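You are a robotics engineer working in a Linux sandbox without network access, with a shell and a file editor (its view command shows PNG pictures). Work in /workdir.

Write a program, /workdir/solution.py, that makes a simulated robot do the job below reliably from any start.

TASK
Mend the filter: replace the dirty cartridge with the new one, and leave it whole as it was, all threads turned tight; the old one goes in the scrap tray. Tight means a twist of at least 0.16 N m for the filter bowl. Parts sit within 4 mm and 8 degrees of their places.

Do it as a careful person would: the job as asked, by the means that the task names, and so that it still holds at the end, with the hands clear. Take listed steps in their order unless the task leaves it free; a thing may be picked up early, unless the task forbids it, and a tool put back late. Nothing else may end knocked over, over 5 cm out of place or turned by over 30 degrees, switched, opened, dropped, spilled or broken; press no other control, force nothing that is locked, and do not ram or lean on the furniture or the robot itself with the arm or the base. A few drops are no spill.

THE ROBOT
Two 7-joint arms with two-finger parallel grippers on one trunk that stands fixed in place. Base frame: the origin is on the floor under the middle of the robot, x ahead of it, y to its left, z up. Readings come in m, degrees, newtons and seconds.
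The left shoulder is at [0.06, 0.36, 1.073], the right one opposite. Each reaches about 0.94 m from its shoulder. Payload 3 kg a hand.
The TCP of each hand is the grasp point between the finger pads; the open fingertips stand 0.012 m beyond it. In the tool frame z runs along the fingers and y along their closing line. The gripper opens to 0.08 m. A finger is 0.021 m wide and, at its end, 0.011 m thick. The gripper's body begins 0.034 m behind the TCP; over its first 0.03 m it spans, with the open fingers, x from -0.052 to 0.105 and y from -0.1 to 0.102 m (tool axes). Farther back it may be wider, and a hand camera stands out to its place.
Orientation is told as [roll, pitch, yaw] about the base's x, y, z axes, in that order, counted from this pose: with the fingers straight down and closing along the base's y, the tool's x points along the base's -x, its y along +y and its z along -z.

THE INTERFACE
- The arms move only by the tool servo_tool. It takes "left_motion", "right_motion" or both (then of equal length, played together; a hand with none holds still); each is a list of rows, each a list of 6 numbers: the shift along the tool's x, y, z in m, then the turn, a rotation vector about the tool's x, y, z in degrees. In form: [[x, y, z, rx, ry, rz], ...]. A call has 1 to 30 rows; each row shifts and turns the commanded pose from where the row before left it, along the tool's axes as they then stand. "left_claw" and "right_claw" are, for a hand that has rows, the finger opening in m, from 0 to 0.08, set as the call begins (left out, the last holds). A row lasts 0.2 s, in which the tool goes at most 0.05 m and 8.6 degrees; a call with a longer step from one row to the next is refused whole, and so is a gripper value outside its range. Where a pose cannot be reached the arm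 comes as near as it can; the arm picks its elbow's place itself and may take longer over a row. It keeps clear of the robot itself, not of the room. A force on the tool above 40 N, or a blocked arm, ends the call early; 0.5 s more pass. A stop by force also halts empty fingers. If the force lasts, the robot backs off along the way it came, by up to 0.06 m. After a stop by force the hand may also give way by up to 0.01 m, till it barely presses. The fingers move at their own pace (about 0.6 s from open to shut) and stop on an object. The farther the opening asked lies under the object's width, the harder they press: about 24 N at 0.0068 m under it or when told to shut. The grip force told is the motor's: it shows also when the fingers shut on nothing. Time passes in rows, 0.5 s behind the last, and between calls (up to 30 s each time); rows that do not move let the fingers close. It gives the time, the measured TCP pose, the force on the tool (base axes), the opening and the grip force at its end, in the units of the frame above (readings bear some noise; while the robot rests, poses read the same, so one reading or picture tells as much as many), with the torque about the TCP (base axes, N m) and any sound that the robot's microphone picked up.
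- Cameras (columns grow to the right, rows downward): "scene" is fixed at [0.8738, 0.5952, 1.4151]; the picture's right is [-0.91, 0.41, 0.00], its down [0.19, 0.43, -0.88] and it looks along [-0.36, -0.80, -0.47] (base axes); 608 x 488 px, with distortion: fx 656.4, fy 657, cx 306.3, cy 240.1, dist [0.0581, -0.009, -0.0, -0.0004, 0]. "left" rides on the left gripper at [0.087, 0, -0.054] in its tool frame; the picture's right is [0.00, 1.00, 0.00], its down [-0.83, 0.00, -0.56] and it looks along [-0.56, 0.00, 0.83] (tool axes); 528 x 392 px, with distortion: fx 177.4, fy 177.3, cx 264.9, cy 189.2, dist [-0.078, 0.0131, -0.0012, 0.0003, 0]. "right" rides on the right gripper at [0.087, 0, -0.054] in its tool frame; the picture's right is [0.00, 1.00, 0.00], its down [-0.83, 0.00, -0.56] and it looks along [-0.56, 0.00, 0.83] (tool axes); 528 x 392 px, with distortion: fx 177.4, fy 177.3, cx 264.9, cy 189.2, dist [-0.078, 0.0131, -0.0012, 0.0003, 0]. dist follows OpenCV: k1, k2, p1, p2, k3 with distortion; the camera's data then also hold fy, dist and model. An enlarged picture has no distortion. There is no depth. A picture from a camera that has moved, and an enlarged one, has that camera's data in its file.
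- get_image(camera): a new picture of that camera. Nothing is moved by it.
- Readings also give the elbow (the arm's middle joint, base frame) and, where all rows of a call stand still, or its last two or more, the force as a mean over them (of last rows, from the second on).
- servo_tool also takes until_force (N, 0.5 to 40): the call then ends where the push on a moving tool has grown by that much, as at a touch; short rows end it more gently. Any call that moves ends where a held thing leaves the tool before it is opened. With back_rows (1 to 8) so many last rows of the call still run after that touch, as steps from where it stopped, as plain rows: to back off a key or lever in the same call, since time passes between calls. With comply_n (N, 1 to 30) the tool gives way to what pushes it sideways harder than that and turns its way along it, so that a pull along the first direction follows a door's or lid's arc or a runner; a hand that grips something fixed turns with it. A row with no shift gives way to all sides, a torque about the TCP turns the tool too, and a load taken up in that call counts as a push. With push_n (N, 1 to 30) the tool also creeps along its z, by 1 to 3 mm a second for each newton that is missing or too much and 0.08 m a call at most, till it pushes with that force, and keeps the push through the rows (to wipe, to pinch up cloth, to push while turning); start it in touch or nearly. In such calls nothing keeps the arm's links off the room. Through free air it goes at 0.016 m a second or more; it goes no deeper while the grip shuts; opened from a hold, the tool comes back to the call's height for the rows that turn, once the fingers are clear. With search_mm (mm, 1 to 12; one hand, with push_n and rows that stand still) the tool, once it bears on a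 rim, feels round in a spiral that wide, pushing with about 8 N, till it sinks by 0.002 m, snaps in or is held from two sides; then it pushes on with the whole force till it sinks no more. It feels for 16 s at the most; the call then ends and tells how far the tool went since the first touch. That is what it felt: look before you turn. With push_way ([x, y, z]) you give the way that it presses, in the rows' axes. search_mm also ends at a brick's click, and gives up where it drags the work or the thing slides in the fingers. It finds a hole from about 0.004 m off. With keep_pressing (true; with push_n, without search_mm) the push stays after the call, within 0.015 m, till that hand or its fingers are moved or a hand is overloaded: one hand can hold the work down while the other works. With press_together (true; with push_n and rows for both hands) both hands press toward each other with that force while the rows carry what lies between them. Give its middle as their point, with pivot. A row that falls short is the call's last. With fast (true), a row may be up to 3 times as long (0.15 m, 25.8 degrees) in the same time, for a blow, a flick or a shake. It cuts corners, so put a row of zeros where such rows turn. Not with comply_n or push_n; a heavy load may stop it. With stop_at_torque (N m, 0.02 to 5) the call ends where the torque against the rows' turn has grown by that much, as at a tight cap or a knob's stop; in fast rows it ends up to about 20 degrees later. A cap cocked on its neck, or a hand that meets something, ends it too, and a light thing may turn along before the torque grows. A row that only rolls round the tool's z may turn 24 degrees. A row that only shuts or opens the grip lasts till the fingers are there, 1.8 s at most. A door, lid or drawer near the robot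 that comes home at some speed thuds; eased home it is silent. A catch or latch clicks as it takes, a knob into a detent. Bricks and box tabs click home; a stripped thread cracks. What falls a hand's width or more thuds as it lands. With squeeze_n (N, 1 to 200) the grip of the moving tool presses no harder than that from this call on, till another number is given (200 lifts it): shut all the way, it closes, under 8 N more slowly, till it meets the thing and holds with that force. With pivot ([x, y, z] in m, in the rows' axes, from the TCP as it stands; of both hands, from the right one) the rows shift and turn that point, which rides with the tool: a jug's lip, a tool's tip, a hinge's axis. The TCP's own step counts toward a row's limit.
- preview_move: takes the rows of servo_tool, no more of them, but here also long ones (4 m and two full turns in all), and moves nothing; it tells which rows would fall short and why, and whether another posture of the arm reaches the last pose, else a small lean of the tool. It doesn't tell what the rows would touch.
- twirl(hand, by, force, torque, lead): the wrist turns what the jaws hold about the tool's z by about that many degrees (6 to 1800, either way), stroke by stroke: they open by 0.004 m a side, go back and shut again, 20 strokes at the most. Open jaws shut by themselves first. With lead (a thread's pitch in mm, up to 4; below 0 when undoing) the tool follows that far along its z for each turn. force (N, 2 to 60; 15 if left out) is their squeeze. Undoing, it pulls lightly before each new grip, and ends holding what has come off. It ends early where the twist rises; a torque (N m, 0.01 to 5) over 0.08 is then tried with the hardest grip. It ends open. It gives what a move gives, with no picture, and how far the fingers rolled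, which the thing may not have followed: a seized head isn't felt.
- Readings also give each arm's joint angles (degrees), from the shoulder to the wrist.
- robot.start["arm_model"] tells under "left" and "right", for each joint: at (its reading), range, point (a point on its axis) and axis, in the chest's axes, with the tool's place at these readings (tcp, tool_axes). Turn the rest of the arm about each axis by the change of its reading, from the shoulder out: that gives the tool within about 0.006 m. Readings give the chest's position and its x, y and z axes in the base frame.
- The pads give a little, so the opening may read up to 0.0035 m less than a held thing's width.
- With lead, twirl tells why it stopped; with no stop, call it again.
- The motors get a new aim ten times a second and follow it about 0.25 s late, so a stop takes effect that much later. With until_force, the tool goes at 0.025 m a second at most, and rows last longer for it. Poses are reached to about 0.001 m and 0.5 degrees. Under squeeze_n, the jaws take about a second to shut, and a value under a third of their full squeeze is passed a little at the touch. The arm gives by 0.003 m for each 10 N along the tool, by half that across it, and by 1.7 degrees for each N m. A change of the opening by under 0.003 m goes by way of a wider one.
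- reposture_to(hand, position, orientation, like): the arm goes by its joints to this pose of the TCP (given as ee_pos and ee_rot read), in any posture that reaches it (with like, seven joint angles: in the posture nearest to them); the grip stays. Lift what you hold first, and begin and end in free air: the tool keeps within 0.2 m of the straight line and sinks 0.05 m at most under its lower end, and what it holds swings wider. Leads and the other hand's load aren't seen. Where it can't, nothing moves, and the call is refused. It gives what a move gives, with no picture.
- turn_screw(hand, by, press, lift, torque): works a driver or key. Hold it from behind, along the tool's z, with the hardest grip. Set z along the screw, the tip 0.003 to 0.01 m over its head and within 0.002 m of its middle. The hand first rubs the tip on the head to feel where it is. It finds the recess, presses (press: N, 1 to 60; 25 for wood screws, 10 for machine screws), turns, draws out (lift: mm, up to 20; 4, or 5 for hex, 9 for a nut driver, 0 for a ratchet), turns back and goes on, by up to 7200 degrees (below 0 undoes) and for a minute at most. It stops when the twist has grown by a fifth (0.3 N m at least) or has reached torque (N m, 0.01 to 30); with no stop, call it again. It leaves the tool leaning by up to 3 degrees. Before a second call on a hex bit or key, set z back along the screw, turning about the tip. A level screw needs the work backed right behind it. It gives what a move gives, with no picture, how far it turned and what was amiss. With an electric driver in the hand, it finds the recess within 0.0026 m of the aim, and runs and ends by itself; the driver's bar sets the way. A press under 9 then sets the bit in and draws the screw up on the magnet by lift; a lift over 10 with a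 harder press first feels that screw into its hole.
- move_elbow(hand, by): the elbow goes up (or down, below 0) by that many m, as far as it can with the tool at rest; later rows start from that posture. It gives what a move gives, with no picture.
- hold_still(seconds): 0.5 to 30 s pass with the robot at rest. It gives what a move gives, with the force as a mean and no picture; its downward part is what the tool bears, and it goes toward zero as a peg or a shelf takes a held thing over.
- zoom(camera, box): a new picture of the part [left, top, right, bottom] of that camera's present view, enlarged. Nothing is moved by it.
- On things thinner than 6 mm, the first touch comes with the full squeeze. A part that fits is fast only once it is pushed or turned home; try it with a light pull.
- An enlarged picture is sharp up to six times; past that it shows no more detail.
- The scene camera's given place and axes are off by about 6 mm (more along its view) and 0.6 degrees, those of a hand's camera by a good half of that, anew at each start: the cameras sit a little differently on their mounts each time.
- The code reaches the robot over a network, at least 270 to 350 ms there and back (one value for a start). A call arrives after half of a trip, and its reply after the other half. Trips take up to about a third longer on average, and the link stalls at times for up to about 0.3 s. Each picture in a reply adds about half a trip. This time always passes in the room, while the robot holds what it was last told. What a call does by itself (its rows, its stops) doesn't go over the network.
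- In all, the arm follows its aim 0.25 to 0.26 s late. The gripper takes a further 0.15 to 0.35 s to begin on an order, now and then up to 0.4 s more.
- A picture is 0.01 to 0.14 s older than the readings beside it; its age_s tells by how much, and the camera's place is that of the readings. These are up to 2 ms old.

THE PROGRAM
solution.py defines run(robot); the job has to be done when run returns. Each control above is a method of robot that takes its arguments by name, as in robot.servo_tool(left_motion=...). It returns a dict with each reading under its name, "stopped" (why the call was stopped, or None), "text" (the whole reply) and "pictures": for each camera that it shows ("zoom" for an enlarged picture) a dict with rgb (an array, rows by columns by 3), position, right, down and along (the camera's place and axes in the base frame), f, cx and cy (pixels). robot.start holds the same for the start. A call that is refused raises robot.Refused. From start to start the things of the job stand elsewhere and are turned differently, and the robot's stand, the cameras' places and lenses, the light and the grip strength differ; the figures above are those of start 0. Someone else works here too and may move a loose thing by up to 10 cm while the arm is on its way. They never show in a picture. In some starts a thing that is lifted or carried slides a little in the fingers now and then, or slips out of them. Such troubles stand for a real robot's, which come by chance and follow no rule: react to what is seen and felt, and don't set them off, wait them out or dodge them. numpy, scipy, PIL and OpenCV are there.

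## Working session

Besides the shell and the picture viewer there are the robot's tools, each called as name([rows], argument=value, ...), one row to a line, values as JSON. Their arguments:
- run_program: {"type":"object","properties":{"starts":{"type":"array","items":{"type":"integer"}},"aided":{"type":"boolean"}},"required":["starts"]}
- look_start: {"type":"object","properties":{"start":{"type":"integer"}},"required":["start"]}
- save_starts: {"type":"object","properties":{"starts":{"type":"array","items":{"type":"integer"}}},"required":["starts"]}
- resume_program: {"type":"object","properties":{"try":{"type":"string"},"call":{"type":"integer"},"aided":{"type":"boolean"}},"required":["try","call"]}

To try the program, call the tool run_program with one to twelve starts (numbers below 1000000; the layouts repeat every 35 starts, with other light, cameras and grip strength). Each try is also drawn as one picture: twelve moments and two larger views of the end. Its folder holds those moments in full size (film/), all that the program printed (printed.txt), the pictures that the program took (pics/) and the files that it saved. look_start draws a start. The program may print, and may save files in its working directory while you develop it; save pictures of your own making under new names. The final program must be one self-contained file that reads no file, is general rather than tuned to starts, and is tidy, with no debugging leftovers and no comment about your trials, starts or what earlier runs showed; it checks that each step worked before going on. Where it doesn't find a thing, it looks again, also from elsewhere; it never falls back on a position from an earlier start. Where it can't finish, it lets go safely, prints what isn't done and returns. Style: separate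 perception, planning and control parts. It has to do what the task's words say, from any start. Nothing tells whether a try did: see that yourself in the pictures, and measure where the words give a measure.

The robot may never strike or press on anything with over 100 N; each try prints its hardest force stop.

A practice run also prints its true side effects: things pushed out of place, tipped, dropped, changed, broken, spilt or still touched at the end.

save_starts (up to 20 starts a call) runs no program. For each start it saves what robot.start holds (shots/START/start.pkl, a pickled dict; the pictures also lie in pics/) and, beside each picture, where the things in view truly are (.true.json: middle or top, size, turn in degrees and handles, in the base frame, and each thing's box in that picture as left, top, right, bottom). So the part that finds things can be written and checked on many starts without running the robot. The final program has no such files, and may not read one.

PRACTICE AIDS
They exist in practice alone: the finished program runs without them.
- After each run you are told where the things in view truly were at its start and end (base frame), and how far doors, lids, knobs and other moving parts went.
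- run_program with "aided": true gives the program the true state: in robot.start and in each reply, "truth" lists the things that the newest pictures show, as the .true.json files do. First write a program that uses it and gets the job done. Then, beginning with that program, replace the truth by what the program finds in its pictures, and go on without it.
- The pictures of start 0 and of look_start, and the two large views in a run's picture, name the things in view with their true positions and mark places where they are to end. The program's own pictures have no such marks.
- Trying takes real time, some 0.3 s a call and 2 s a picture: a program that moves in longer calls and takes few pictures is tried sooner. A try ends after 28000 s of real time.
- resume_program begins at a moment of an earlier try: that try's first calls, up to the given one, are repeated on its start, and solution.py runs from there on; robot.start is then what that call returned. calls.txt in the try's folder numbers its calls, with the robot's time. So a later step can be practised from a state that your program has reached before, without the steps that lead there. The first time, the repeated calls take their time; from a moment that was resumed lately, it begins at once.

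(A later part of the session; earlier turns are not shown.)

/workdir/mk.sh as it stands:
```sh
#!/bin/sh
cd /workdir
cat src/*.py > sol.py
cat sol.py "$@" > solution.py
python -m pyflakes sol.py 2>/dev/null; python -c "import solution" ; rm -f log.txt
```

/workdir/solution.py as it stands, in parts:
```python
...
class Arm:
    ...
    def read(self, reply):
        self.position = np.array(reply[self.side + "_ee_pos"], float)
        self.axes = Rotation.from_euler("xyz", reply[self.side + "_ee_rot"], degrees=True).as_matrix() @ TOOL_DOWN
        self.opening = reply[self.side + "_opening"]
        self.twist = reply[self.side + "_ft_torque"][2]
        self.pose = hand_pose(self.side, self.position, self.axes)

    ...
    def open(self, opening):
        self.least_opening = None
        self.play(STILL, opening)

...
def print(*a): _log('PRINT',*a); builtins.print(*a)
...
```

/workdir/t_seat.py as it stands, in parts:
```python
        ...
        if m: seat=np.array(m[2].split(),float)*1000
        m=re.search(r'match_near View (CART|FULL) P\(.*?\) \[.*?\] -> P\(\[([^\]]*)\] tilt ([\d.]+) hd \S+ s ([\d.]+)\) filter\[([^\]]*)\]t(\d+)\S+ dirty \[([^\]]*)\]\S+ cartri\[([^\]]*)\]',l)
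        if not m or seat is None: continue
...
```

run_program(starts=[196,197,198,199,200,201,202,203,204,205,206,207], aided=true)

```text
start 196: the program ran to its end; ended at 4271 s after 1124 calls; force stops 0; side effects: vf bowl on the floor; picture: runs/049_start196/film.png
truly, at the start (base frame, m): cartridge middle [0.659, 0.105, 0.872], turned -25.0 degrees; filter bowl middle [0.74, -0.015, 0.91], turned -90.0 degrees; dirty cartridge middle [0.74, -0.015, 0.91], turned -90.0 degrees; scrap top [0.602, -0.055, 0.854], turned -25.0 degrees; blue t-shirt middle [0.632, 0.269, 0.876]; scrap tray middle [0.602, -0.055, 0.861], turned -25.0 degrees
truly, at the end (base frame, m): cartridge middle [0.659, 0.105, 0.872], turned -25.0 degrees; filter bowl middle [0.868, -0.467, 0.026], turned 142.0 degrees; dirty cartridge middle [0.74, -0.014, 0.91], turned -88.0 degrees; scrap top [0.602, -0.055, 0.854], turned -25.0 degrees; scrap tray middle [0.602, -0.055, 0.861], turned -25.0 degrees; blue t-shirt middle [0.632, 0.269, 0.876]
Setback: dropped on purpose.
Setback: no pose of the hand fits there.
Setback: no pose of the hand fits there.
Setback: no pose of the hand fits there.
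Setback: no pose of the hand fits there.
Setback: no pose of the hand fits there.
Setback: no pose of the hand fits there.
Setback: no pose of the hand fits there.
Setback: no pose of the hand fits there.
Setback: no pose of the hand fits there.
Setback: no pose of the hand fits there.
Setback: no pose of the hand fits there.
Setback: no pose of the hand fits there.
Stopped: the job isn't getting anywhere.
Not done: dirty cartridge into the scrap tray; new cartridge into the filter; bowl on and tight.

start 197: the program ran to its end; ended at 501 s after 255 calls; force stops 0; side effects: none; picture: runs/049_start197/film.png
truly, at the start (base frame, m): cartridge middle [0.624, 0.109, 0.872], turned -149.0 degrees; filter bowl middle [0.69, 0.035, 0.91], turned -90.0 degrees; dirty cartridge middle [0.69, 0.035, 0.91], turned -90.0 degrees; scrap top [0.541, -0.024, 0.854], turned -86.0 degrees; blue t-shirt middle [0.583, 0.319, 0.876]; scrap tray middle [0.541, -0.024, 0.861], turned -86.0 degrees
truly, at the end (base frame, m): cartridge middle [0.691, 0.035, 0.91], turned -165.0 degrees; filter bowl middle [0.69, 0.035, 0.91], turned -79.0 degrees; dirty cartridge middle [0.541, -0.025, 0.876], turned -120.0 degrees; scrap top [0.541, -0.024, 0.854], turned -86.0 degrees; scrap tray middle [0.541, -0.024, 0.861], turned -86.0 degrees; blue t-shirt middle [0.583, 0.319, 0.876]
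Setback: dropped on purpose.
The filter is mended.

start 198: the program ran to its end; ended at 799 s after 293 calls; force stops 0; side effects: none; picture: runs/049_start198/film.png
truly, at the start (base frame, m): cartridge middle [0.647, 0.129, 0.872], turned -32.0 degrees; filter bowl middle [0.69, -0.015, 0.91], turned -90.0 degrees; dirty cartridge middle [0.69, -0.015, 0.91], turned -90.0 degrees; scrap top [0.563, -0.018, 0.854], turned -57.0 degrees; blue t-shirt middle [0.582, 0.269, 0.876]; scrap tray middle [0.563, -0.018, 0.861], turned -57.0 degrees
truly, at the end (base frame, m): cartridge middle [0.691, -0.015, 0.91], turned -32.0 degrees; filter bowl middle [0.69, -0.015, 0.91], turned -32.0 degrees; dirty cartridge middle [0.562, -0.017, 0.869], turned -116.0 degrees; scrap top [0.562, -0.018, 0.854], turned -57.0 degrees; scrap tray middle [0.562, -0.018, 0.861], turned -57.0 degrees; blue t-shirt middle [0.582, 0.269, 0.876]
Setback: dropped on purpose.
Setback: the dirty cartridge doesn't show where it was.
The filter is mended.

start 199: the program ran to its end; ended at 503 s after 258 calls; force stops 1, the hardest at 40 N; side effects: none; picture: runs/049_start199/film.png
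truly, at the start (base frame, m): cartridge middle [0.652, 0.045, 0.872], turned -138.0 degrees; filter bowl middle [0.69, -0.065, 0.91], turned -90.0 degrees; dirty cartridge middle [0.69, -0.065, 0.91], turned -90.0 degrees; scrap top [0.526, -0.128, 0.854], turned -95.0 degrees; blue t-shirt middle [0.582, 0.219, 0.876]; scrap tray middle [0.526, -0.128, 0.861], turned -95.0 degrees
truly, at the end (base frame, m): cartridge middle [0.689, -0.066, 0.91], turned -138.0 degrees; filter bowl middle [0.69, -0.065, 0.91], turned -16.0 degrees; dirty cartridge middle [0.521, -0.126, 0.876], turned -135.0 degrees; scrap top [0.526, -0.128, 0.854], turned -95.0 degrees; scrap tray middle [0.526, -0.128, 0.861], turned -95.0 degrees; blue t-shirt middle [0.582, 0.219, 0.876]
Setback: dropped on purpose.
Setback: stopped in row 1 (right hand): the force on the tool passed its limit at 40 N (the readings are from after the stop); the commanded pose is now the measured one.
The filter is mended.

start 200: the program ran to its end; ended at 569 s after 280 calls; force stops 0; side effects: none; picture: runs/049_start200/film.png
truly, at the start (base frame, m): cartridge middle [0.602, 0.145, 0.872], turned 153.0 degrees; filter bowl middle [0.74, -0.015, 0.91], turned -90.0 degrees; dirty cartridge middle [0.74, -0.015, 0.91], turned -90.0 degrees; scrap top [0.641, -0.026, 0.856], turned 87.0 degrees; blue t-shirt middle [0.632, 0.269, 0.876]; scrap tray middle [0.641, -0.026, 0.863], turned 87.0 degrees
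truly, at the end (base frame, m): cartridge middle [0.74, -0.015, 0.91], turned -126.0 degrees; filter bowl middle [0.74, -0.015, 0.91], turned -124.0 degrees; dirty cartridge middle [0.637, -0.027, 0.878], turned -90.0 degrees; scrap top [0.641, -0.026, 0.856], turned 87.0 degrees; scrap tray middle [0.641, -0.026, 0.863], turned 87.0 degrees; blue t-shirt middle [0.632, 0.269, 0.876]
Setback: dropped on purpose.
The filter is mended.

start 201: the program ran to its end; ended at 508 s after 251 calls; force stops 0; side effects: none; picture: runs/049_start201/film.png
truly, at the start (base frame, m): cartridge middle [0.826, -0.075, 0.872], turned 176.0 degrees; filter bowl middle [0.74, -0.015, 0.91], turned -90.0 degrees; dirty cartridge middle [0.74, -0.015, 0.91], turned -90.0 degrees; scrap top [0.618, 0.088, 0.854], turned -155.0 degrees; blue t-shirt middle [0.632, 0.269, 0.876]; scrap tray middle [0.618, 0.088, 0.861], turned -155.0 degrees; cup pallet middle [0.85, 0.445, 0.875], turned -90.0 degrees
truly, at the end (base frame, m): 
Setback: dropped on purpose.
The filter is mended.

start 202: the program ran to its end; ended at 556 s after 285 calls; force stops 0; side effects: none; picture: runs/049_start202/film.png
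truly, at the start (base frame, m): cartridge middle [0.54, -0.002, 0.872], turned -133.0 degrees; filter bowl middle [0.69, -0.115, 0.91], turned -90.0 degrees; dirty cartridge middle [0.69, -0.115, 0.91], turned -90.0 degrees; scrap top [0.591, -0.173, 0.854], turned -73.0 degrees; blue t-shirt middle [0.582, 0.169, 0.876]; scrap tray middle [0.591, -0.173, 0.861], turned -73.0 degrees; cup pallet middle [0.8, 0.345, 0.875], turned -90.0 degrees
truly, at the end (base frame, m): cartridge middle [0.689, -0.114, 0.91], turned -134.0 degrees; filter bowl middle [0.69, -0.115, 0.91], turned -83.0 degrees; dirty cartridge middle [0.589, -0.172, 0.876], turned -90.0 degrees; scrap top [0.591, -0.173, 0.854], turned -73.0 degrees; scrap tray middle [0.591, -0.173, 0.861], turned -73.0 degrees; blue t-shirt middle [0.583, 0.169, 0.875]
Setback: dropped on purpose.
Setback: the bowl doesn't show where it was.
The filter is mended.

start 203: the program ran to its end; ended at 544 s after 274 calls; force stops 0; side effects: none; picture: runs/049_start203/film.png
truly, at the start (base frame, m): cartridge middle [0.712, 0.019, 0.872], turned 13.0 degrees; filter bowl middle [0.69, 0.085, 0.91], turned -90.0 degrees; dirty cartridge middle [0.69, 0.085, 0.91], turned -90.0 degrees; scrap top [0.521, 0.046, 0.854], turned -77.0 degrees; scrap tray middle [0.521, 0.046, 0.861], turned -77.0 degrees; blue t-shirt middle [0.583, 0.369, 0.876]
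truly, at the end (base frame, m): cartridge middle [0.691, 0.085, 0.91], turned 158.0 degrees; filter bowl middle [0.69, 0.085, 0.91], turned -81.0 degrees; dirty cartridge middle [0.519, 0.047, 0.876], turned -91.0 degrees; scrap top [0.521, 0.046, 0.854], turned -77.0 degrees; scrap tray middle [0.521, 0.046, 0.861], turned -77.0 degrees; blue t-shirt middle [0.583, 0.369, 0.876]
Setback: dropped on purpose.
The filter is mended.

start 204: the program ran to its end; ended at 498 s after 240 calls; force stops 0; side effects: none; picture: runs/049_start204/film.png
truly, at the start (base frame, m): cartridge middle [0.688, -0.151, 0.872], turned 94.0 degrees; filter bowl middle [0.79, -0.065, 0.91], turned -90.0 degrees; dirty cartridge middle [0.79, -0.065, 0.91], turned -90.0 degrees; scrap top [0.646, -0.055, 0.854], turned -85.0 degrees; blue t-shirt middle [0.682, 0.219, 0.876]; scrap tray middle [0.646, -0.055, 0.861], turned -85.0 degrees
truly, at the end (base frame, m): cartridge middle [0.791, -0.065, 0.91], turned 73.0 degrees; filter bowl middle [0.79, -0.065, 0.91], turned -20.0 degrees; dirty cartridge middle [0.645, -0.056, 0.876], turned -84.0 degrees; scrap top [0.646, -0.055, 0.854], turned -85.0 degrees; scrap tray middle [0.646, -0.055, 0.861], turned -85.0 degrees; blue t-shirt middle [0.682, 0.219, 0.875]
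Setback: dropped on purpose.
The filter is mended.

start 205: the program ran to its end; ended at 461 s after 239 calls; force stops 0; side effects: none; picture: runs/049_start205/film.png
truly, at the start (base frame, m): cartridge middle [0.76, 0.2, 0.872], turned 111.0 degrees; filter bowl middle [0.74, 0.035, 0.91], turned -90.0 degrees; dirty cartridge middle [0.74, 0.035, 0.91], turned -90.0 degrees; scrap top [0.613, 0.041, 0.854], turned -13.0 degrees; blue t-shirt middle [0.633, 0.319, 0.876]; scrap tray middle [0.613, 0.041, 0.861], turned -13.0 degrees
truly, at the end (base frame, m): cartridge middle [0.74, 0.036, 0.91], turned 113.0 degrees; filter bowl middle [0.74, 0.035, 0.91], turned -21.0 degrees; dirty cartridge middle [0.612, 0.039, 0.876], turned -105.0 degrees; scrap top [0.613, 0.041, 0.854], turned -13.0 degrees; scrap tray middle [0.613, 0.041, 0.861], turned -13.0 degrees; blue t-shirt middle [0.633, 0.319, 0.876]
Setback: dropped on purpose.
The filter is mended.

start 206: the program ran to its end; ended at 605 s after 316 calls; force stops 0; side effects: none; picture: runs/049_start206/film.png
truly, at the start (base frame, m): cartridge middle [0.667, -0.034, 0.872], turned 107.0 degrees; filter bowl middle [0.79, -0.115, 0.91], turned -90.0 degrees; dirty cartridge middle [0.79, -0.115, 0.91], turned -90.0 degrees; scrap top [0.653, -0.163, 0.854], turned -90.0 degrees; blue t-shirt middle [0.682, 0.169, 0.876]; scrap tray middle [0.653, -0.163, 0.861], turned -90.0 degrees; cup pallet middle [0.9, 0.345, 0.875], turned -90.0 degrees
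truly, at the end (base frame, m): cartridge middle [0.791, -0.116, 0.91], turned 94.0 degrees; filter bowl middle [0.79, -0.115, 0.91], turned -93.0 degrees; dirty cartridge middle [0.649, -0.162, 0.876], turned -45.0 degrees; scrap top [0.653, -0.163, 0.854], turned -90.0 degrees; scrap tray middle [0.653, -0.163, 0.861], turned -90.0 degrees; blue t-shirt middle [0.682, 0.169, 0.876]
Setback: the new cartridge doesn't show where it was.
Setback: dropped on purpose.
Setback: the fingers didn't close on the part alone.
The filter is mended.

start 207: the program ran to its end; ended at 493 s after 243 calls; force stops 0; side effects: none; picture: runs/049_start207/film.png
truly, at the start (base frame, m): cartridge middle [0.687, 0.002, 0.872], turned 70.0 degrees; filter bowl middle [0.79, -0.115, 0.91], turned -90.0 degrees; dirty cartridge middle [0.79, -0.115, 0.91], turned -90.0 degrees; scrap top [0.677, -0.177, 0.854], turned -85.0 degrees; blue t-shirt middle [0.682, 0.169, 0.876]; scrap tray middle [0.677, -0.177, 0.861], turned -85.0 degrees; cup pallet middle [0.9, 0.345, 0.875], turned -90.0 degrees
truly, at the end (base frame, m): cartridge middle [0.79, -0.114, 0.91], turned 70.0 degrees; filter bowl middle [0.79, -0.115, 0.91], turned -97.0 degrees; dirty cartridge middle [0.674, -0.178, 0.869], turned -60.0 degrees; scrap top [0.677, -0.177, 0.854], turned -85.0 degrees; scrap tray middle [0.677, -0.177, 0.861], turned -85.0 degrees; blue t-shirt middle [0.682, 0.169, 0.876]
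Setback: dropped on purpose.
The filter is mended.
```

```bash
cd /workdir; ./mk.sh; F='s/dirty \[[^]]*\]t[0-9]*y[-0-9]*//; s/  */ /g; s/match_near View //; s/cartri\[.*//'; grep -n "DROP" runs/049_start196/log.txt | cut -c1-150; sed -n '/DROP/,$p' runs/049_start196/log.txt | grep "search bowl\|>> move_aside\|>> draw_out" | sed "$F" | cut -c1-150 | head -14; echo == 199; sed -n '/DROP/,$p' runs/049_start199/log.txt | grep -B14 -A3 "PRINT Setback: stopped" | sed "$F" | cut -c1-200; tail -n 2 runs/049_start201/log.txt | cut -c1-130
```

```text
46:[63 150] DROP bowl H([739.3 -15.4 997.3] yaw 164 lean [-22.9 -11.7]) 0.0
[90 162] search bowl -> P([738. 326.3 907. ] tilt 53.5 hd 0 s 0.74) 
[110 242] search bowl -> None 
[130 307] search bowl -> None 
[148 374] search bowl -> None 
[166 440] search bowl -> None 
[182 506] search bowl -> None 
[182 506] >> move_aside bowl filter[ 868 -467 26]t92y142 
[204 572] search bowl -> None 
[223 645] search bowl -> None 
[243 714] search bowl -> None 
[262 794] search bowl -> None 
[280 868] search bowl -> None 
[297 940] search bowl -> None 
[297 940] >> move_aside bowl filter[ 868 -467 26]t92y142 
== 199
[80 160] choose [..776] -> O(2.8 H([483.3 70.8 875.1] yaw 146 lean [12.3 18.2]) 0.070) 
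[82 202] BOWL P([473.4 77.5 875.1] tilt 91.9 hd -34 s 0.95) [0.016 0.016 0.016] -> P([474. 77. 875.4] tilt 91.4 hd -34 s 0.63) filter[474 77 876]t92y-130 
[84 206] settle H([494.8 62.9 966.7] yaw 146 lean [12.3 18.2]) -> None H([494.6 62.7 966.9] yaw 146 lean [12.3 18.4]) op 0.07
[85 211] feel [H([494.8 62.9 907.8] yaw 146 lean [12.3 18.2]),H([484. 70.2 875.4] yaw 146 lean [12.3 18.2])] -> False H([485.2 70.1 873.4] yaw 146 lean [12. 18.]) op 0.07
[86 211] BOWL P([474. 77. 875.4] tilt 91.4 hd -34 s 0.63) [0.008 0.008 0.008] -> P([474. 76.5 875.7] tilt 91.2 hd -34 s 0.64) filter[474 77 876]t92y-130 
[90 217] settle H([484. 70.2 875.4] yaw 146 lean [12.3 18.2]) -> None H([484. 69.6 876. ] yaw 146 lean [12.7 18.2]) op 0.07
[91 219] close_on 0.0520 -> None H([483.9 69.6 875.8] yaw 146 lean [12.7 18.2]) op 0.0479
[92 221] feel [H([483.9 69.6 883.8] yaw 146 lean [12.7 18.2])] 6 0.0020 -> False H([485.2 69.9 884. ] yaw 146 lean [12.7 18.2]) op 0.0479
[92 221] pull_free -> True H([485.2 69.9 884. ] yaw 146 lean [12.7 18.2]) op 0.0479
[94 223] >> put_aside filter[475 77 977]t92y-130 
[94 223] free_spots [0.4856 0.0701 0.978 ] -> [..20] 
[95 223] choose [..1800] -> O(12.2 H([598. 14.9 898.6] yaw 176 lean [ -3.3 -47. ]) 0.070) 
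[100 236] feel [H([597.8 15.3 886.8] yaw 176 lean [ -3.5 -47.3])] 4 0.0030 -> True H([597.7 15.3 899.3] yaw 176 lean [ -3.4 -47.3]) op 0.0479
[101 238] TEXT servo_tool ['stops so far: 1, the hardest at 40 N', 'stopped in row 1 (right hand): the force on the tool passed its limit at 40 N (the readings are from after the stop); the commanded 
[101 238] PRINT Setback: stopped in row 1 (right hand): the force on the tool passed its limit at 40 N (the readings are from after the stop); the commanded pose is now the measured one.
[101 238] >> make_safe filter[585 16 880]t0y-19 
[102 239] TEXT servo_tool ['stops so far: 1, the hardest at 40 N']
[104 240] TEXT servo_tool ['stops so far: 1, the hardest at 40 N']
[251 504] END filter[639 -21 880]t0y-84 dirty [616  87 876]t0y-141 cartri[740 -16 910]t180y-22
[251 504] hose 90.0
```

```bash
cd /workdir; cmp sol.py solution.py && echo clean; cp solution.py v/cand_050.py; grep -nE "truth|open\(['\"]|pickle|debug|TODO|start [0-9]" solution.py; python -m pyflakes solution.py
```

```text
clean
python3.13: No module named pyflakes
```

run_program(starts=[3024,3025,3026,3027], aided=false)

```text
start 3024: the program ran to its end; ended at 408 s after 209 calls; force stops 0; side effects: none; picture: runs/050_start3024/film.png
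truly, at the start (base frame, m): cartridge middle [0.673, 0.092, 0.872], turned -53.0 degrees; filter bowl middle [0.64, -0.015, 0.91], turned -90.0 degrees; dirty cartridge middle [0.64, -0.015, 0.91], turned -90.0 degrees; scrap top [0.512, 0.046, 0.854], turned -93.0 degrees; blue t-shirt middle [0.532, 0.269, 0.876]; scrap tray middle [0.512, 0.046, 0.861], turned -93.0 degrees; cup pallet middle [0.75, 0.445, 0.875], turned -90.0 degrees
truly, at the end (base frame, m): cartridge middle [0.64, -0.015, 0.91], turned -28.0 degrees; filter bowl middle [0.64, -0.015, 0.91], turned -76.0 degrees; dirty cartridge middle [0.511, 0.045, 0.876], turned -75.0 degrees; scrap top [0.512, 0.046, 0.854], turned -93.0 degrees; scrap tray middle [0.512, 0.046, 0.861], turned -93.0 degrees; blue t-shirt middle [0.532, 0.269, 0.876]
The filter is mended.

start 3025: the program ran to its end; ended at 441 s after 220 calls; force stops 0; side effects: none; picture: runs/050_start3025/film.png
truly, at the start (base frame, m): cartridge middle [0.716, 0.071, 0.872], turned -25.0 degrees; filter bowl middle [0.79, -0.065, 0.91], turned -90.0 degrees; dirty cartridge middle [0.79, -0.065, 0.91], turned -90.0 degrees; scrap top [0.631, -0.109, 0.854], turned -103.0 degrees; blue t-shirt middle [0.682, 0.219, 0.876]; scrap tray middle [0.631, -0.109, 0.861], turned -103.0 degrees
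truly, at the end (base frame, m): cartridge middle [0.791, -0.066, 0.91], turned -25.0 degrees; filter bowl middle [0.79, -0.065, 0.91], turned -112.0 degrees; dirty cartridge middle [0.629, -0.11, 0.876], turned -60.0 degrees; scrap top [0.631, -0.109, 0.854], turned -103.0 degrees; scrap tray middle [0.631, -0.109, 0.861], turned -103.0 degrees; blue t-shirt middle [0.682, 0.219, 0.876]
The filter is mended.

start 3026: the program ran to its end; ended at 401 s after 200 calls; force stops 0; side effects: none; picture: runs/050_start3026/film.png
truly, at the start (base frame, m): cartridge middle [0.829, 0.1, 0.872], turned -154.0 degrees; filter bowl middle [0.74, 0.035, 0.91], turned -90.0 degrees; dirty cartridge middle [0.74, 0.035, 0.91], turned -90.0 degrees; scrap top [0.601, 0.018, 0.854], turned -96.0 degrees; blue t-shirt middle [0.633, 0.319, 0.876]; scrap tray middle [0.601, 0.018, 0.861], turned -96.0 degrees
truly, at the end (base frame, m): cartridge middle [0.739, 0.034, 0.91], turned -138.0 degrees; filter bowl middle [0.74, 0.035, 0.91], turned -22.0 degrees; dirty cartridge middle [0.6, 0.018, 0.876], turned -104.0 degrees; scrap top [0.601, 0.018, 0.854], turned -96.0 degrees; scrap tray middle [0.601, 0.018, 0.861], turned -96.0 degrees; blue t-shirt middle [0.633, 0.319, 0.876]
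The filter is mended.

start 3027: the program ran to its end; ended at 398 s after 195 calls; force stops 0; side effects: none; picture: runs/050_start3027/film.png
truly, at the start (base frame, m): cartridge middle [0.537, 0.019, 0.872], turned 42.0 degrees; filter bowl middle [0.64, -0.115, 0.91], turned -90.0 degrees; dirty cartridge middle [0.64, -0.115, 0.91], turned -90.0 degrees; scrap top [0.505, -0.13, 0.854], turned -138.0 degrees; blue t-shirt middle [0.532, 0.169, 0.876]; cup pallet middle [0.75, 0.345, 0.875], turned -90.0 degrees; scrap tray middle [0.505, -0.13, 0.861], turned -138.0 degrees
truly, at the end (base frame, m): cartridge middle [0.64, -0.116, 0.91], turned 42.0 degrees; filter bowl middle [0.64, -0.115, 0.91], turned -64.0 degrees; dirty cartridge middle [0.504, -0.13, 0.876], turned -90.0 degrees; scrap top [0.505, -0.13, 0.854], turned -138.0 degrees; scrap tray middle [0.505, -0.13, 0.861], turned -138.0 degrees; blue t-shirt middle [0.532, 0.169, 0.876]
The filter is mended.
```

```bash
cd /workdir; python - <<'E'
import ast,builtins,symtable,collections,re
src=open('solution.py').read();t=ast.parse(src)
top=symtable.symtable(src,'s','exec');G={s.get_name() for s in top.get_symbols() if s.is_assigned() or s.is_imported() or s.is_namespace()}
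loads=collections.Counter(n.id for n in ast.walk(t) if isinstance(n,ast.Name) and isinstance(n.ctx,ast.Load))
attrs=collections.Counter(n.attr for n in ast.walk(t) if isinstance(n,ast.Attribute) and isinstance(n.ctx,ast.Load))
print('unused globals',[g for g in G if not loads[g]])
def walk(s):
    for y in s.get_symbols():
        if y.is_global() and y.is_referenced() and y.get_name() not in G and not hasattr(builtins,y.get_name()): print('undefined',s.get_name(),y.get_name())
    for c in s.get_children(): walk(c)
walk(top)
for c in [n for n in t.body if isinstance(n,ast.ClassDef)]:
    for f in c.body:
        if isinstance(f,ast.FunctionDef) and not f.name.startswith('__') and not attrs[f.name]: print('unused method',c.name,f.name)
print('attrs set, never read',{n.attr for n in ast.walk(t) if isinstance(n,ast.Attribute) and isinstance(n.ctx,ast.Store) and not attrs[n.attr]})
for f in [n for n in ast.walk(t) if isinstance(n,ast.FunctionDef)]:
    L={n.id for n in ast.walk(f) if isinstance(n,ast.Name) and isinstance(n.ctx,ast.Load)}
    S={n.id for n in ast.walk(f) if isinstance(n,ast.Name) and isinstance(n.ctx,ast.Store)}|{a.arg for a in f.args.args}
    if S-L-{'_','self'}: print('unused local',f.name,S-L-{'_','self'})
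print(len(src.splitlines()),'lines; longest',max(map(len,src.splitlines())))
E
```

```text
unused globals []
attrs set, never read set()
1563 lines; longest 117
```

run_program(starts=[3028,3029,3030,3031,3032,3033,3034,3035,3036,3037,3038,3039], aided=false)

```text
start 3028: the program ran to its end; ended at 402 s after 200 calls; force stops 0; side effects: none; picture: runs/051_start3028/film.png
truly, at the start (base frame, m): cartridge middle [0.648, -0.167, 0.872], turned -112.0 degrees; filter bowl middle [0.74, -0.065, 0.91], turned -90.0 degrees; dirty cartridge middle [0.74, -0.065, 0.91], turned -90.0 degrees; scrap top [0.611, -0.044, 0.854], turned 103.0 degrees; blue t-shirt middle [0.632, 0.219, 0.876]; scrap tray middle [0.611, -0.044, 0.861], turned 103.0 degrees; cup pallet middle [0.85, 0.395, 0.875], turned -90.0 degrees
truly, at the end (base frame, m): cartridge middle [0.741, -0.065, 0.91], turned -112.0 degrees; filter bowl middle [0.74, -0.065, 0.91], turned -139.0 degrees; dirty cartridge middle [0.612, -0.044, 0.876], turned -120.0 degrees; scrap top [0.611, -0.044, 0.854], turned 103.0 degrees; scrap tray middle [0.611, -0.044, 0.861], turned 103.0 degrees; blue t-shirt middle [0.632, 0.219, 0.876]
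The filter is mended.

start 3029: the program ran to its end; ended at 401 s after 195 calls; force stops 0; side effects: none; picture: runs/051_start3029/film.png
truly, at the start (base frame, m): cartridge middle [0.711, 0.089, 0.872], turned -59.0 degrees; filter bowl middle [0.69, -0.015, 0.91], turned -90.0 degrees; dirty cartridge middle [0.69, -0.015, 0.91], turned -90.0 degrees; scrap top [0.542, 0.02, 0.854], turned -19.0 degrees; blue t-shirt middle [0.582, 0.269, 0.876]; scrap tray middle [0.542, 0.02, 0.861], turned -19.0 degrees; cup pallet middle [0.8, 0.445, 0.875], turned -90.0 degrees
truly, at the end (base frame, m): cartridge middle [0.689, -0.015, 0.91], turned -73.0 degrees; filter bowl middle [0.69, -0.015, 0.91], turned -33.0 degrees; dirty cartridge middle [0.541, 0.02, 0.876], turned -90.0 degrees; scrap top [0.542, 0.02, 0.854], turned -19.0 degrees; scrap tray middle [0.542, 0.02, 0.861], turned -19.0 degrees; blue t-shirt middle [0.582, 0.269, 0.876]
The filter is mended.

start 3030: the program ran to its end; ended at 433 s after 216 calls; force stops 0; side effects: none; picture: runs/051_start3030/film.png
truly, at the start (base frame, m): cartridge middle [0.606, 0.176, 0.872], turned 178.0 degrees; filter bowl middle [0.74, 0.035, 0.91], turned -90.0 degrees; dirty cartridge middle [0.74, 0.035, 0.91], turned -90.0 degrees; scrap top [0.632, -0.011, 0.854], turned -59.0 degrees; blue t-shirt middle [0.632, 0.319, 0.876]; scrap tray middle [0.632, -0.011, 0.861], turned -59.0 degrees
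truly, at the end (base frame, m): cartridge middle [0.739, 0.034, 0.91], turned -152.0 degrees; filter bowl middle [0.74, 0.035, 0.91], turned -96.0 degrees; dirty cartridge middle [0.631, -0.01, 0.876], turned -89.0 degrees; scrap top [0.632, -0.011, 0.854], turned -59.0 degrees; scrap tray middle [0.632, -0.011, 0.861], turned -59.0 degrees; blue t-shirt middle [0.632, 0.319, 0.876]
Setback: the new cartridge doesn't show where it was.
The filter is mended.

start 3031: the program ran to its end; ended at 407 s after 211 calls; force stops 0; side effects: none; picture: runs/051_start3031/film.png
truly, at the start (base frame, m): cartridge middle [0.659, 0.106, 0.872], turned -25.0 degrees; filter bowl middle [0.74, -0.015, 0.91], turned -90.0 degrees; dirty cartridge middle [0.74, -0.015, 0.91], turned -90.0 degrees; scrap top [0.602, -0.055, 0.854], turned -25.0 degrees; blue t-shirt middle [0.632, 0.269, 0.876]; scrap tray middle [0.602, -0.055, 0.861], turned -25.0 degrees
truly, at the end (base frame, m): cartridge middle [0.739, -0.014, 0.91], turned -25.0 degrees; filter bowl middle [0.74, -0.015, 0.91], turned -124.0 degrees; dirty cartridge middle [0.601, -0.056, 0.876], turned -90.0 degrees; scrap top [0.602, -0.055, 0.854], turned -25.0 degrees; scrap tray middle [0.602, -0.055, 0.861], turned -25.0 degrees; blue t-shirt middle [0.632, 0.269, 0.876]
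The filter is mended.

start 3032: the program ran to its end; ended at 403 s after 198 calls; force stops 0; side effects: none; picture: runs/051_start3032/film.png
truly, at the start (base frame, m): cartridge middle [0.624, 0.109, 0.872], turned -149.0 degrees; filter bowl middle [0.69, 0.035, 0.91], turned -90.0 degrees; dirty cartridge middle [0.69, 0.035, 0.91], turned -90.0 degrees; scrap top [0.541, -0.024, 0.854], turned -86.0 degrees; blue t-shirt middle [0.583, 0.319, 0.876]; scrap tray middle [0.541, -0.024, 0.861], turned -86.0 degrees
truly, at the end (base frame, m): cartridge middle [0.69, 0.034, 0.91], turned -146.0 degrees; filter bowl middle [0.69, 0.035, 0.91], turned -80.0 degrees; dirty cartridge middle [0.541, -0.025, 0.876], turned -133.0 degrees; scrap top [0.541, -0.024, 0.854], turned -86.0 degrees; scrap tray middle [0.541, -0.024, 0.861], turned -86.0 degrees; blue t-shirt middle [0.583, 0.319, 0.876]
The filter is mended.

start 3033: the program ran to its end; ended at 393 s after 187 calls; force stops 0; side effects: none; picture: runs/051_start3033/film.png
truly, at the start (base frame, m): cartridge middle [0.647, 0.129, 0.872], turned -32.0 degrees; filter bowl middle [0.69, -0.015, 0.91], turned -90.0 degrees; dirty cartridge middle [0.69, -0.015, 0.91], turned -90.0 degrees; scrap top [0.563, -0.018, 0.854], turned -57.0 degrees; blue t-shirt middle [0.582, 0.269, 0.876]; cup pallet middle [0.8, 0.445, 0.875], turned -90.0 degrees; scrap tray middle [0.563, -0.018, 0.861], turned -57.0 degrees
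truly, at the end (base frame, m): cartridge middle [0.691, -0.015, 0.91], turned -32.0 degrees; filter bowl middle [0.69, -0.015, 0.91], turned -140.0 degrees; dirty cartridge middle [0.561, -0.017, 0.876], turned -90.0 degrees; scrap top [0.563, -0.018, 0.854], turned -57.0 degrees; scrap tray middle [0.563, -0.018, 0.861], turned -57.0 degrees; blue t-shirt middle [0.582, 0.269, 0.876]
The filter is mended.

start 3034: the program ran to its end; ended at 392 s after 179 calls; force stops 0; side effects: none; picture: runs/051_start3034/film.png
truly, at the start (base frame, m): cartridge middle [0.652, 0.045, 0.872], turned -138.0 degrees; filter bowl middle [0.69, -0.065, 0.91], turned -90.0 degrees; dirty cartridge middle [0.69, -0.065, 0.91], turned -90.0 degrees; scrap top [0.526, -0.128, 0.854], turned -95.0 degrees; blue t-shirt middle [0.582, 0.219, 0.876]; cup pallet middle [0.8, 0.395, 0.875], turned -90.0 degrees; scrap tray middle [0.526, -0.128, 0.861], turned -95.0 degrees
truly, at the end (base frame, m): cartridge middle [0.69, -0.065, 0.91], turned -123.0 degrees; filter bowl middle [0.69, -0.065, 0.91], turned -46.0 degrees; dirty cartridge middle [0.525, -0.13, 0.876], turned -90.0 degrees; scrap top [0.526, -0.128, 0.854], turned -95.0 degrees; scrap tray middle [0.526, -0.128, 0.861], turned -95.0 degrees; blue t-shirt middle [0.582, 0.219, 0.876]
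The filter is mended.

start 3035: the program ran to its end; ended at 395 s after 188 calls; force stops 0; side effects: none; picture: runs/051_start3035/film.png
truly, at the start (base frame, m): cartridge middle [0.602, 0.145, 0.872], turned 153.0 degrees; filter bowl middle [0.74, -0.015, 0.91], turned -90.0 degrees; dirty cartridge middle [0.74, -0.015, 0.91], turned -90.0 degrees; scrap top [0.641, -0.026, 0.856], turned 87.0 degrees; blue t-shirt middle [0.632, 0.269, 0.876]; cup pallet middle [0.85, 0.445, 0.875], turned -90.0 degrees; scrap tray middle [0.641, -0.026, 0.863], turned 87.0 degrees
truly, at the end (base frame, m): cartridge middle [0.74, -0.014, 0.91], turned 168.0 degrees; filter bowl middle [0.74, -0.015, 0.91], turned -122.0 degrees; dirty cartridge middle [0.64, -0.028, 0.878], turned -91.0 degrees; scrap top [0.641, -0.026, 0.856], turned 87.0 degrees; scrap tray middle [0.641, -0.026, 0.863], turned 87.0 degrees; blue t-shirt middle [0.632, 0.269, 0.876]
The filter is mended.

start 3036: the program ran to its end; ended at 405 s after 214 calls; force stops 0; side effects: none; picture: runs/051_start3036/film.png
truly, at the start (base frame, m): cartridge middle [0.826, -0.075, 0.872], turned 176.0 degrees; filter bowl middle [0.74, -0.015, 0.91], turned -90.0 degrees; dirty cartridge middle [0.74, -0.015, 0.91], turned -90.0 degrees; scrap top [0.618, 0.087, 0.854], turned -155.0 degrees; blue t-shirt middle [0.632, 0.269, 0.876]; scrap tray middle [0.618, 0.087, 0.861], turned -155.0 degrees
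truly, at the end (base frame, m): cartridge middle [0.741, -0.016, 0.91], turned 176.0 degrees; filter bowl middle [0.74, -0.015, 0.91], turned -84.0 degrees; dirty cartridge middle [0.617, 0.085, 0.876], turned -136.0 degrees; scrap top [0.618, 0.087, 0.854], turned -155.0 degrees; scrap tray middle [0.618, 0.087, 0.861], turned -155.0 degrees; blue t-shirt middle [0.632, 0.269, 0.876]
The filter is mended.

start 3037: the program ran to its end; ended at 482 s after 245 calls; force stops 1, the hardest at 40 N; side effects: none; picture: runs/051_start3037/film.png
truly, at the start (base frame, m): cartridge middle [0.54, -0.002, 0.872], turned -133.0 degrees; filter bowl middle [0.69, -0.115, 0.91], turned -90.0 degrees; dirty cartridge middle [0.69, -0.115, 0.91], turned -90.0 degrees; scrap top [0.591, -0.173, 0.854], turned -73.0 degrees; scrap tray middle [0.591, -0.173, 0.861], turned -73.0 degrees; blue t-shirt middle [0.582, 0.169, 0.876]; cup pallet middle [0.8, 0.345, 0.875], turned -90.0 degrees
truly, at the end (base frame, m): cartridge middle [0.69, -0.116, 0.91], turned -137.0 degrees; filter bowl middle [0.69, -0.115, 0.91], turned -53.0 degrees; dirty cartridge middle [0.589, -0.173, 0.876], turned -90.0 degrees; scrap top [0.591, -0.173, 0.854], turned -73.0 degrees; scrap tray middle [0.591, -0.173, 0.861], turned -73.0 degrees; blue t-shirt middle [0.582, 0.169, 0.876]
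Setback: the bowl doesn't show where it was.
Setback: stopped in row 9 (right hand): the force on the tool passed its limit at 40 N (the readings are from after the stop); the commanded pose is now the measured one.
The filter is mended.

start 3038: the program ran to its end; ended at 406 s after 193 calls; force stops 0; side effects: none; picture: runs/051_start3038/film.png
truly, at the start (base frame, m): cartridge middle [0.712, 0.019, 0.872], turned 13.0 degrees; filter bowl middle [0.69, 0.085, 0.91], turned -90.0 degrees; dirty cartridge middle [0.69, 0.085, 0.91], turned -90.0 degrees; scrap top [0.521, 0.046, 0.854], turned -77.0 degrees; blue t-shirt middle [0.583, 0.369, 0.876]; scrap tray middle [0.521, 0.046, 0.861], turned -77.0 degrees; cup pallet middle [0.8, 0.545, 0.875], turned -90.0 degrees
truly, at the end (base frame, m): cartridge middle [0.689, 0.084, 0.91], turned 13.0 degrees; filter bowl middle [0.69, 0.085, 0.91], turned -57.0 degrees; dirty cartridge middle [0.519, 0.046, 0.876], turned -105.0 degrees; scrap top [0.521, 0.046, 0.854], turned -77.0 degrees; scrap tray middle [0.521, 0.046, 0.861], turned -77.0 degrees; blue t-shirt middle [0.583, 0.369, 0.876]
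The filter is mended.

start 3039: the program ran to its end; ended at 424 s after 213 calls; force stops 0; side effects: none; picture: runs/051_start3039/film.png
truly, at the start (base frame, m): cartridge middle [0.688, -0.151, 0.872], turned 94.0 degrees; filter bowl middle [0.79, -0.065, 0.91], turned -90.0 degrees; dirty cartridge middle [0.79, -0.065, 0.91], turned -90.0 degrees; scrap top [0.646, -0.055, 0.854], turned -85.0 degrees; blue t-shirt middle [0.682, 0.219, 0.876]; scrap tray middle [0.646, -0.055, 0.861], turned -85.0 degrees; cup pallet middle [0.9, 0.395, 0.875], turned -90.0 degrees
truly, at the end (base frame, m): cartridge middle [0.791, -0.065, 0.91], turned 80.0 degrees; filter bowl middle [0.79, -0.065, 0.91], turned -107.0 degrees; dirty cartridge middle [0.644, -0.057, 0.876], turned -46.0 degrees; scrap top [0.646, -0.055, 0.854], turned -85.0 degrees; scrap tray middle [0.646, -0.055, 0.861], turned -85.0 degrees; blue t-shirt middle [0.682, 0.219, 0.876]
Setback: the new cartridge doesn't show where it was.
The filter is mended.
```

```bash
cd /workdir; ls runs/051_start3037 runs/051_start3037/film; cat runs/051_start3037/printed.txt | cut -c1-150; awk '{printf "%s:%s:%s%s ", $1,$2,substr($4,1,2),(NF>4?"["$5" "$6" "$7" "$8"]":"")} END{print ""}' runs/051_start3037/calls.txt | fold -w 200 | tail -n 12; ls runs/051_start3037/pics | grep png | tr '\n' ' '
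```

```text
runs/051_start3037:
calls.txt
film
film.png
pics
printed.txt
solution.py

runs/051_start3037/film:
00_0s.png
01_16s.png
02_42s.png
03_59s.png
04_92s.png
05_131s.png
06_166s.png
07_211s.png
08_264s.png
09_311s.png
10_388s.png
11_482s.png
Setback: the bowl doesn't show where it was.
Setback: stopped in row 9 (right hand): the force on the tool passed its limit at 40 N (the readings are from after the stop); the commanded pose is n
The filter is mended.
e 72:171.1:zo 73:173.9:se 74:175.9:se 75:177.7:se 76:178.1:pr 77:179.3:se 78:179.6:zo 79:181.9:pr 80:184.0:se 81:184.3:ge 82:185.9:se 83:189.4:se 84:191.0:se 85:191.3:pr 86:192.7:se 87:193.1:zo 88:195
.6:pr 89:197.6:se 90:197.9:zo 91:200.8:se 92:201.8:se 93:202.9:se 94:203.9:se 95:207.5:se 96:207.8:zo 97:210.8:se 98:212.6:se 99:214.4:se 100:214.7:pr 101:216.3:se 102:216.6:zo 103:219.0:pr 104:221.9:
se 105:222.2:zo 106:226.1:se 107:226.5:zo 108:232.8:se 109:233.1:zo 110:236.6:se 111:237.0:pr 112:238.2:se 113:238.5:zo 114:241.2:pr 115:242.9:se 116:243.2:zo 117:245.2:se 118:250.1:se 119:250.4:ge 12
0:251.0:zo 121:254.4:zo 122:257.0:zo 123:257.5:zo 124:258.8:zo 125:261.5:pr 126:263.8:se 127:264.1:zo 128:267.0:se 129:271.5:se 130:271.8:zo 131:275.1:se 132:277.1:se 133:278.9:se 134:279.3:pr 135:281
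.1:se 136:281.5:zo 137:283.5:pr 138:285.7:se 139:286.0:zo 140:288.3:se 141:289.3:se 142:289.6:zo 143:291.3:zo 144:294.0:se 145:295.0:se 146:295.3:zo 147:299.3:se 148:301.2:se 149:301.5:pr 150:303.0:se
 151:303.3:zo 152:306.4:pr 153:308.6:se 154:311.1:se 155:314.4:se 156:316.6:se 157:316.9:pr 158:318.3:se 159:318.7:zo 160:322.9:se 161:323.2:ge 162:323.8:zo 163:325.8:zo 164:327.9:zo 165:330.1:pr 166:
333.3:se 167:333.6:zo 168:336.5:se 169:337.6:se 170:338.6:se 171:339.7:se 172:343.9:se 173:344.3:zo 174:347.4:se 175:348.5:se 176:349.5:se 177:351.4:se 178:353.3:se 179:353.6:pr 180:355.4:se 181:355.7
:zo 182:358.3:pr 183:360.5:se 184:360.9:zo 185:363.9:se 186:365.0:se 187:365.4:zo 188:367.3:zo 189:370.5:se 190:371.6:se 191:371.9:zo 192:376.0:se 193:376.3:zo 194:379.4:se 195:379.7:pr 196:380.9:se 1
97:381.2:zo 198:382.9:zo 199:387.8:se 200:388.9:se 201:392.3:se 202:393.3:se 203:394.4:se 204:396.5:se 205:402.1:se 206:403.6:se 207:409.2:se 208:410.3:se 209:411.3:se 210:412.4:se 211:414.5:se 212:42
0.3:se 213:421.8:se 214:427.4:se 215:429.5:se 216:435.1:se 217:436.6:se 218:442.2:se 219:443.2:se 220:445.9:se 221:450.9:se 222:452.8:se 223:454.1:ho 224:455.4:ho 225:456.8:ho 226:458.1:ho 227:459.2:s
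e 228:460.5:ho 229:461.8:ho 230:463.2:ho 231:464.5:ho 232:465.5:se 233:466.9:ho 234:468.2:ho 235:469.5:ho 236:470.8:ho 237:472.0:se 238:472.4:pr 239:473.8:se 240:474.1:zo 241:476.9:se 242:477.2:ge 243
:477.8:zo 244:479.5:zo 245:482.1:zo 
000_left.png 000_right.png 000_scene.png 001_scene.png 002_scene.png 003_zoom.png 004_scene.png 005_zoom.png 008_right.png 012_zoom.png 014_zoom.png 017_zoom.png 020_zoom.png 024_zoom.png 026_right.png 028_zoom.png 030_right.png 033_right.png 073_zoom.png 083_zoom.png 086_zoom.png 092_zoom.png 099_zoom.png 102_right.png 109_zoom.png 113_zoom.png 119_zoom.png 126_zoom.png 129_zoom.png 132_zoom.png 134_zoom.png 139_zoom.png 142_zoom.png 146_right.png 147_zoom.png 148_zoom.png 149_zoom.png 150_zoom.png 151_zoom.png 155_zoom.png 158_zoom.png 165_zoom.png 168_zoom.png 171_zoom.png 172_zoom.png 176_zoom.png 181_zoom.png 190_zoom.png 192_right.png 193_zoom.png 194_zoom.png 195_zoom.png 199_zoom.png 205_zoom.png 214_zoom.png 217_zoom.png 220_zoom.png 221_zoom.png 225_zoom.png 227_zoom.png 231_zoom.png 232_zoom.png 278_zoom.png 280_right.png 281_zoom.png 282_zoom.png 283_zoom.png 
```

View /workdir/runs/051_start3037/film.png

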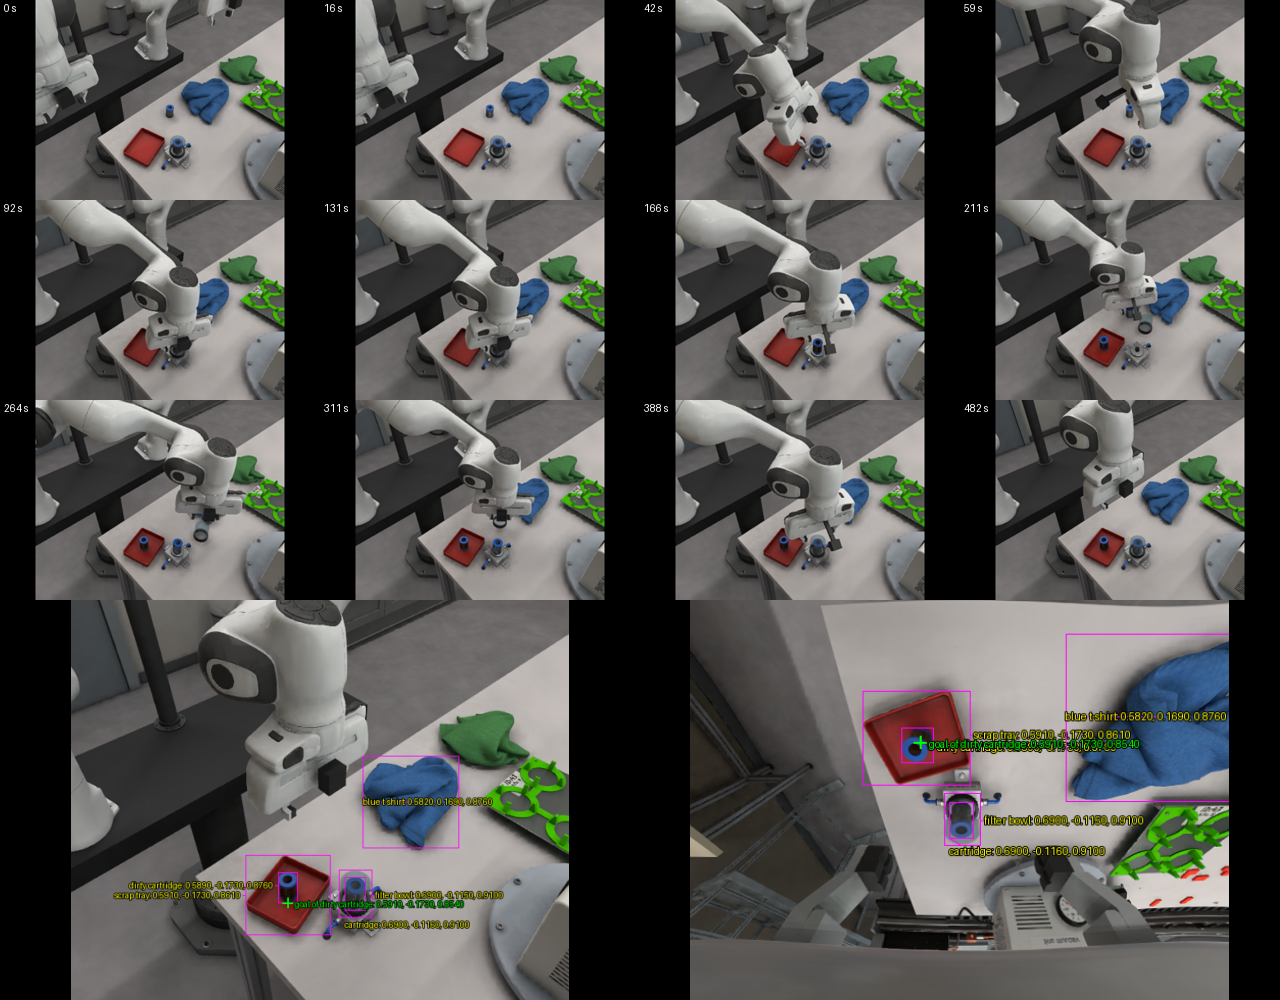

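```bash
cd /workdir; cat > solution.py <<'E'
import numpy as np
def show(tag,r):
    t=[(np.round(x['centre'],4).tolist(),x.get('tilt')) for x in r.get('truth',[]) if x['name'] in('filter bowl','cartridge') and 'centre' in x]
    print(tag,r['right_ee_pos'],r['right_ee_rot'],'F',r['right_ft_force'],'T',r['right_ft_torque'],r['right_opening'],r['stopped'] and r['stopped'][:60],t,[l for l in r['text'].split('\n') if 'sound' in l.lower() or 'click' in l.lower()])
def run(robot):
    show('start',robot.start)
    for i in range(14):
        r=robot.servo_tool(right_motion=[[0,0,0.002,0,0,0]],until_force=5)
        show(i,r)
        if r['stopped']: break
    show('end',robot.get_image(camera='right'))
E
```

```text
(no output)
```

resume_program(try="051_start3037", call=146, aided=true)

```text
start 3037: the program crashed; ended at 298 s after 9 calls; force stops 0; side effects: vf bowl is still touched; picture: runs/052_start3037/film.png
truly, at the start (base frame, m): cartridge middle [0.54, -0.002, 0.872], turned -133.0 degrees; filter bowl middle [0.69, -0.115, 0.91], turned -90.0 degrees; dirty cartridge middle [0.69, -0.115, 0.91], turned -90.0 degrees; scrap top [0.591, -0.173, 0.854], turned -73.0 degrees; scrap tray middle [0.591, -0.173, 0.861], turned -73.0 degrees; blue t-shirt middle [0.582, 0.169, 0.876]; cup pallet middle [0.8, 0.345, 0.875], turned -90.0 degrees
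truly, at the end (base frame, m): cartridge middle [0.691, -0.116, 0.91], turned -136.0 degrees; filter bowl middle [0.69, -0.115, 0.914], turned -86.0 degrees; dirty cartridge middle [0.588, -0.172, 0.876], turned -90.0 degrees; scrap top [0.591, -0.173, 0.854], turned -73.0 degrees; scrap tray middle [0.591, -0.173, 0.861], turned -73.0 degrees; blue t-shirt middle [0.582, 0.169, 0.876]
start [0.6905, -0.1142, 0.9366] [-0.1, 5.9, -45.2] F [0.6, -0.1, -0.4] T [-0.02, -0.05, -0.02] 0.0488 None [([0.691, -0.116, 0.91], 0), ([0.691, -0.114, 0.93], 0)] []
0 [0.6899, -0.1134, 0.9346] [-0.1, 5.9, -45.2] F [-0.4, 0.0, -0.3] T [0.0, -0.01, -0.02] 0.0488 None [([0.691, -0.116, 0.91], 0), ([0.69, -0.113, 0.928], 0)] []
1 [0.6902, -0.114, 0.9328] [-0.1, 5.9, -45.2] F [0.2, -0.8, -0.9] T [0.04, 0.0, 0.01] 0.0488 None [([0.691, -0.116, 0.91], 0), ([0.69, -0.114, 0.926], 0)] []
2 [0.6901, -0.114, 0.9314] [-0.1, 5.9, -45.2] F [-0.2, -0.2, -0.7] T [0.03, -0.02, 0.02] 0.0488 None [([0.691, -0.116, 0.91], 0), ([0.69, -0.114, 0.924], 0)] []
3 [0.6902, -0.1141, 0.9291] [-0.1, 5.9, -45.2] F [0.3, -0.2, 0.0] T [0.0, 0.0, -0.02] 0.0488 None [([0.691, -0.116, 0.91], 0), ([0.69, -0.114, 0.922], 0)] []
4 [0.6903, -0.1138, 0.9269] [-0.1, 5.9, -45.2] F [0.1, 0.1, -0.5] T [-0.01, 0.02, 0.03] 0.0488 None [([0.691, -0.116, 0.91], 0), ([0.69, -0.114, 0.92], 0)] []
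5 [0.6901, -0.1138, 0.9245] [-0.1, 5.9, -45.2] F [0.1, -0.7, 0.1] T [0.01, -0.01, 0.0] 0.0488 None [([0.691, -0.116, 0.91], 0), ([0.69, -0.114, 0.918], 0)] []
6 [0.6898, -0.1137, 0.9231] [-0.2, 5.8, -45.2] F [-0.5, -1.0, -0.1] T [-0.04, -0.01, 0.0] 0.0488 None [([0.691, -0.116, 0.91], 0), ([0.69, -0.114, 0.916], 1)] []
7 [0.6897, -0.1147, 0.9215] [-0.1, 6.0, -45.2] F [-2.6, -2.8, 0.9] T [0.06, -0.02, 0.02] 0.0483 stopped in row 1 (right hand): the force on the tool changed [([0.691, -0.116, 0.91], 0), ([0.69, -0.115, 0.914], 0)] []
Traceback (most recent call last):
  File "solution.py", line 11, in run
    show('end',robot.get_image(camera='right'))
    ~~~~^^^^^^^^^^^^^^^^^^^^^^^^^^^^^^^^^^^^^^^
  File "solution.py", line 4, in show
    print(tag,r['right_ee_pos'],r['right_ee_rot'],'F',r['right_ft_force'],'T',r['right_ft_torque'],r['right_opening'],r['stopped'] and r['stopped'][:60],t,[l for l in r['text'].split('\n') if 'sound' in l.lower() or 'click' in l.lower()])
              ~^^^^^^^^^^^^^^^^
KeyError: 'right_ee_pos'
```

```bash
cd /workdir; cp solution.py t_probe.py; cp v/cand_050.py solution.py
```

```text
(no output)
```

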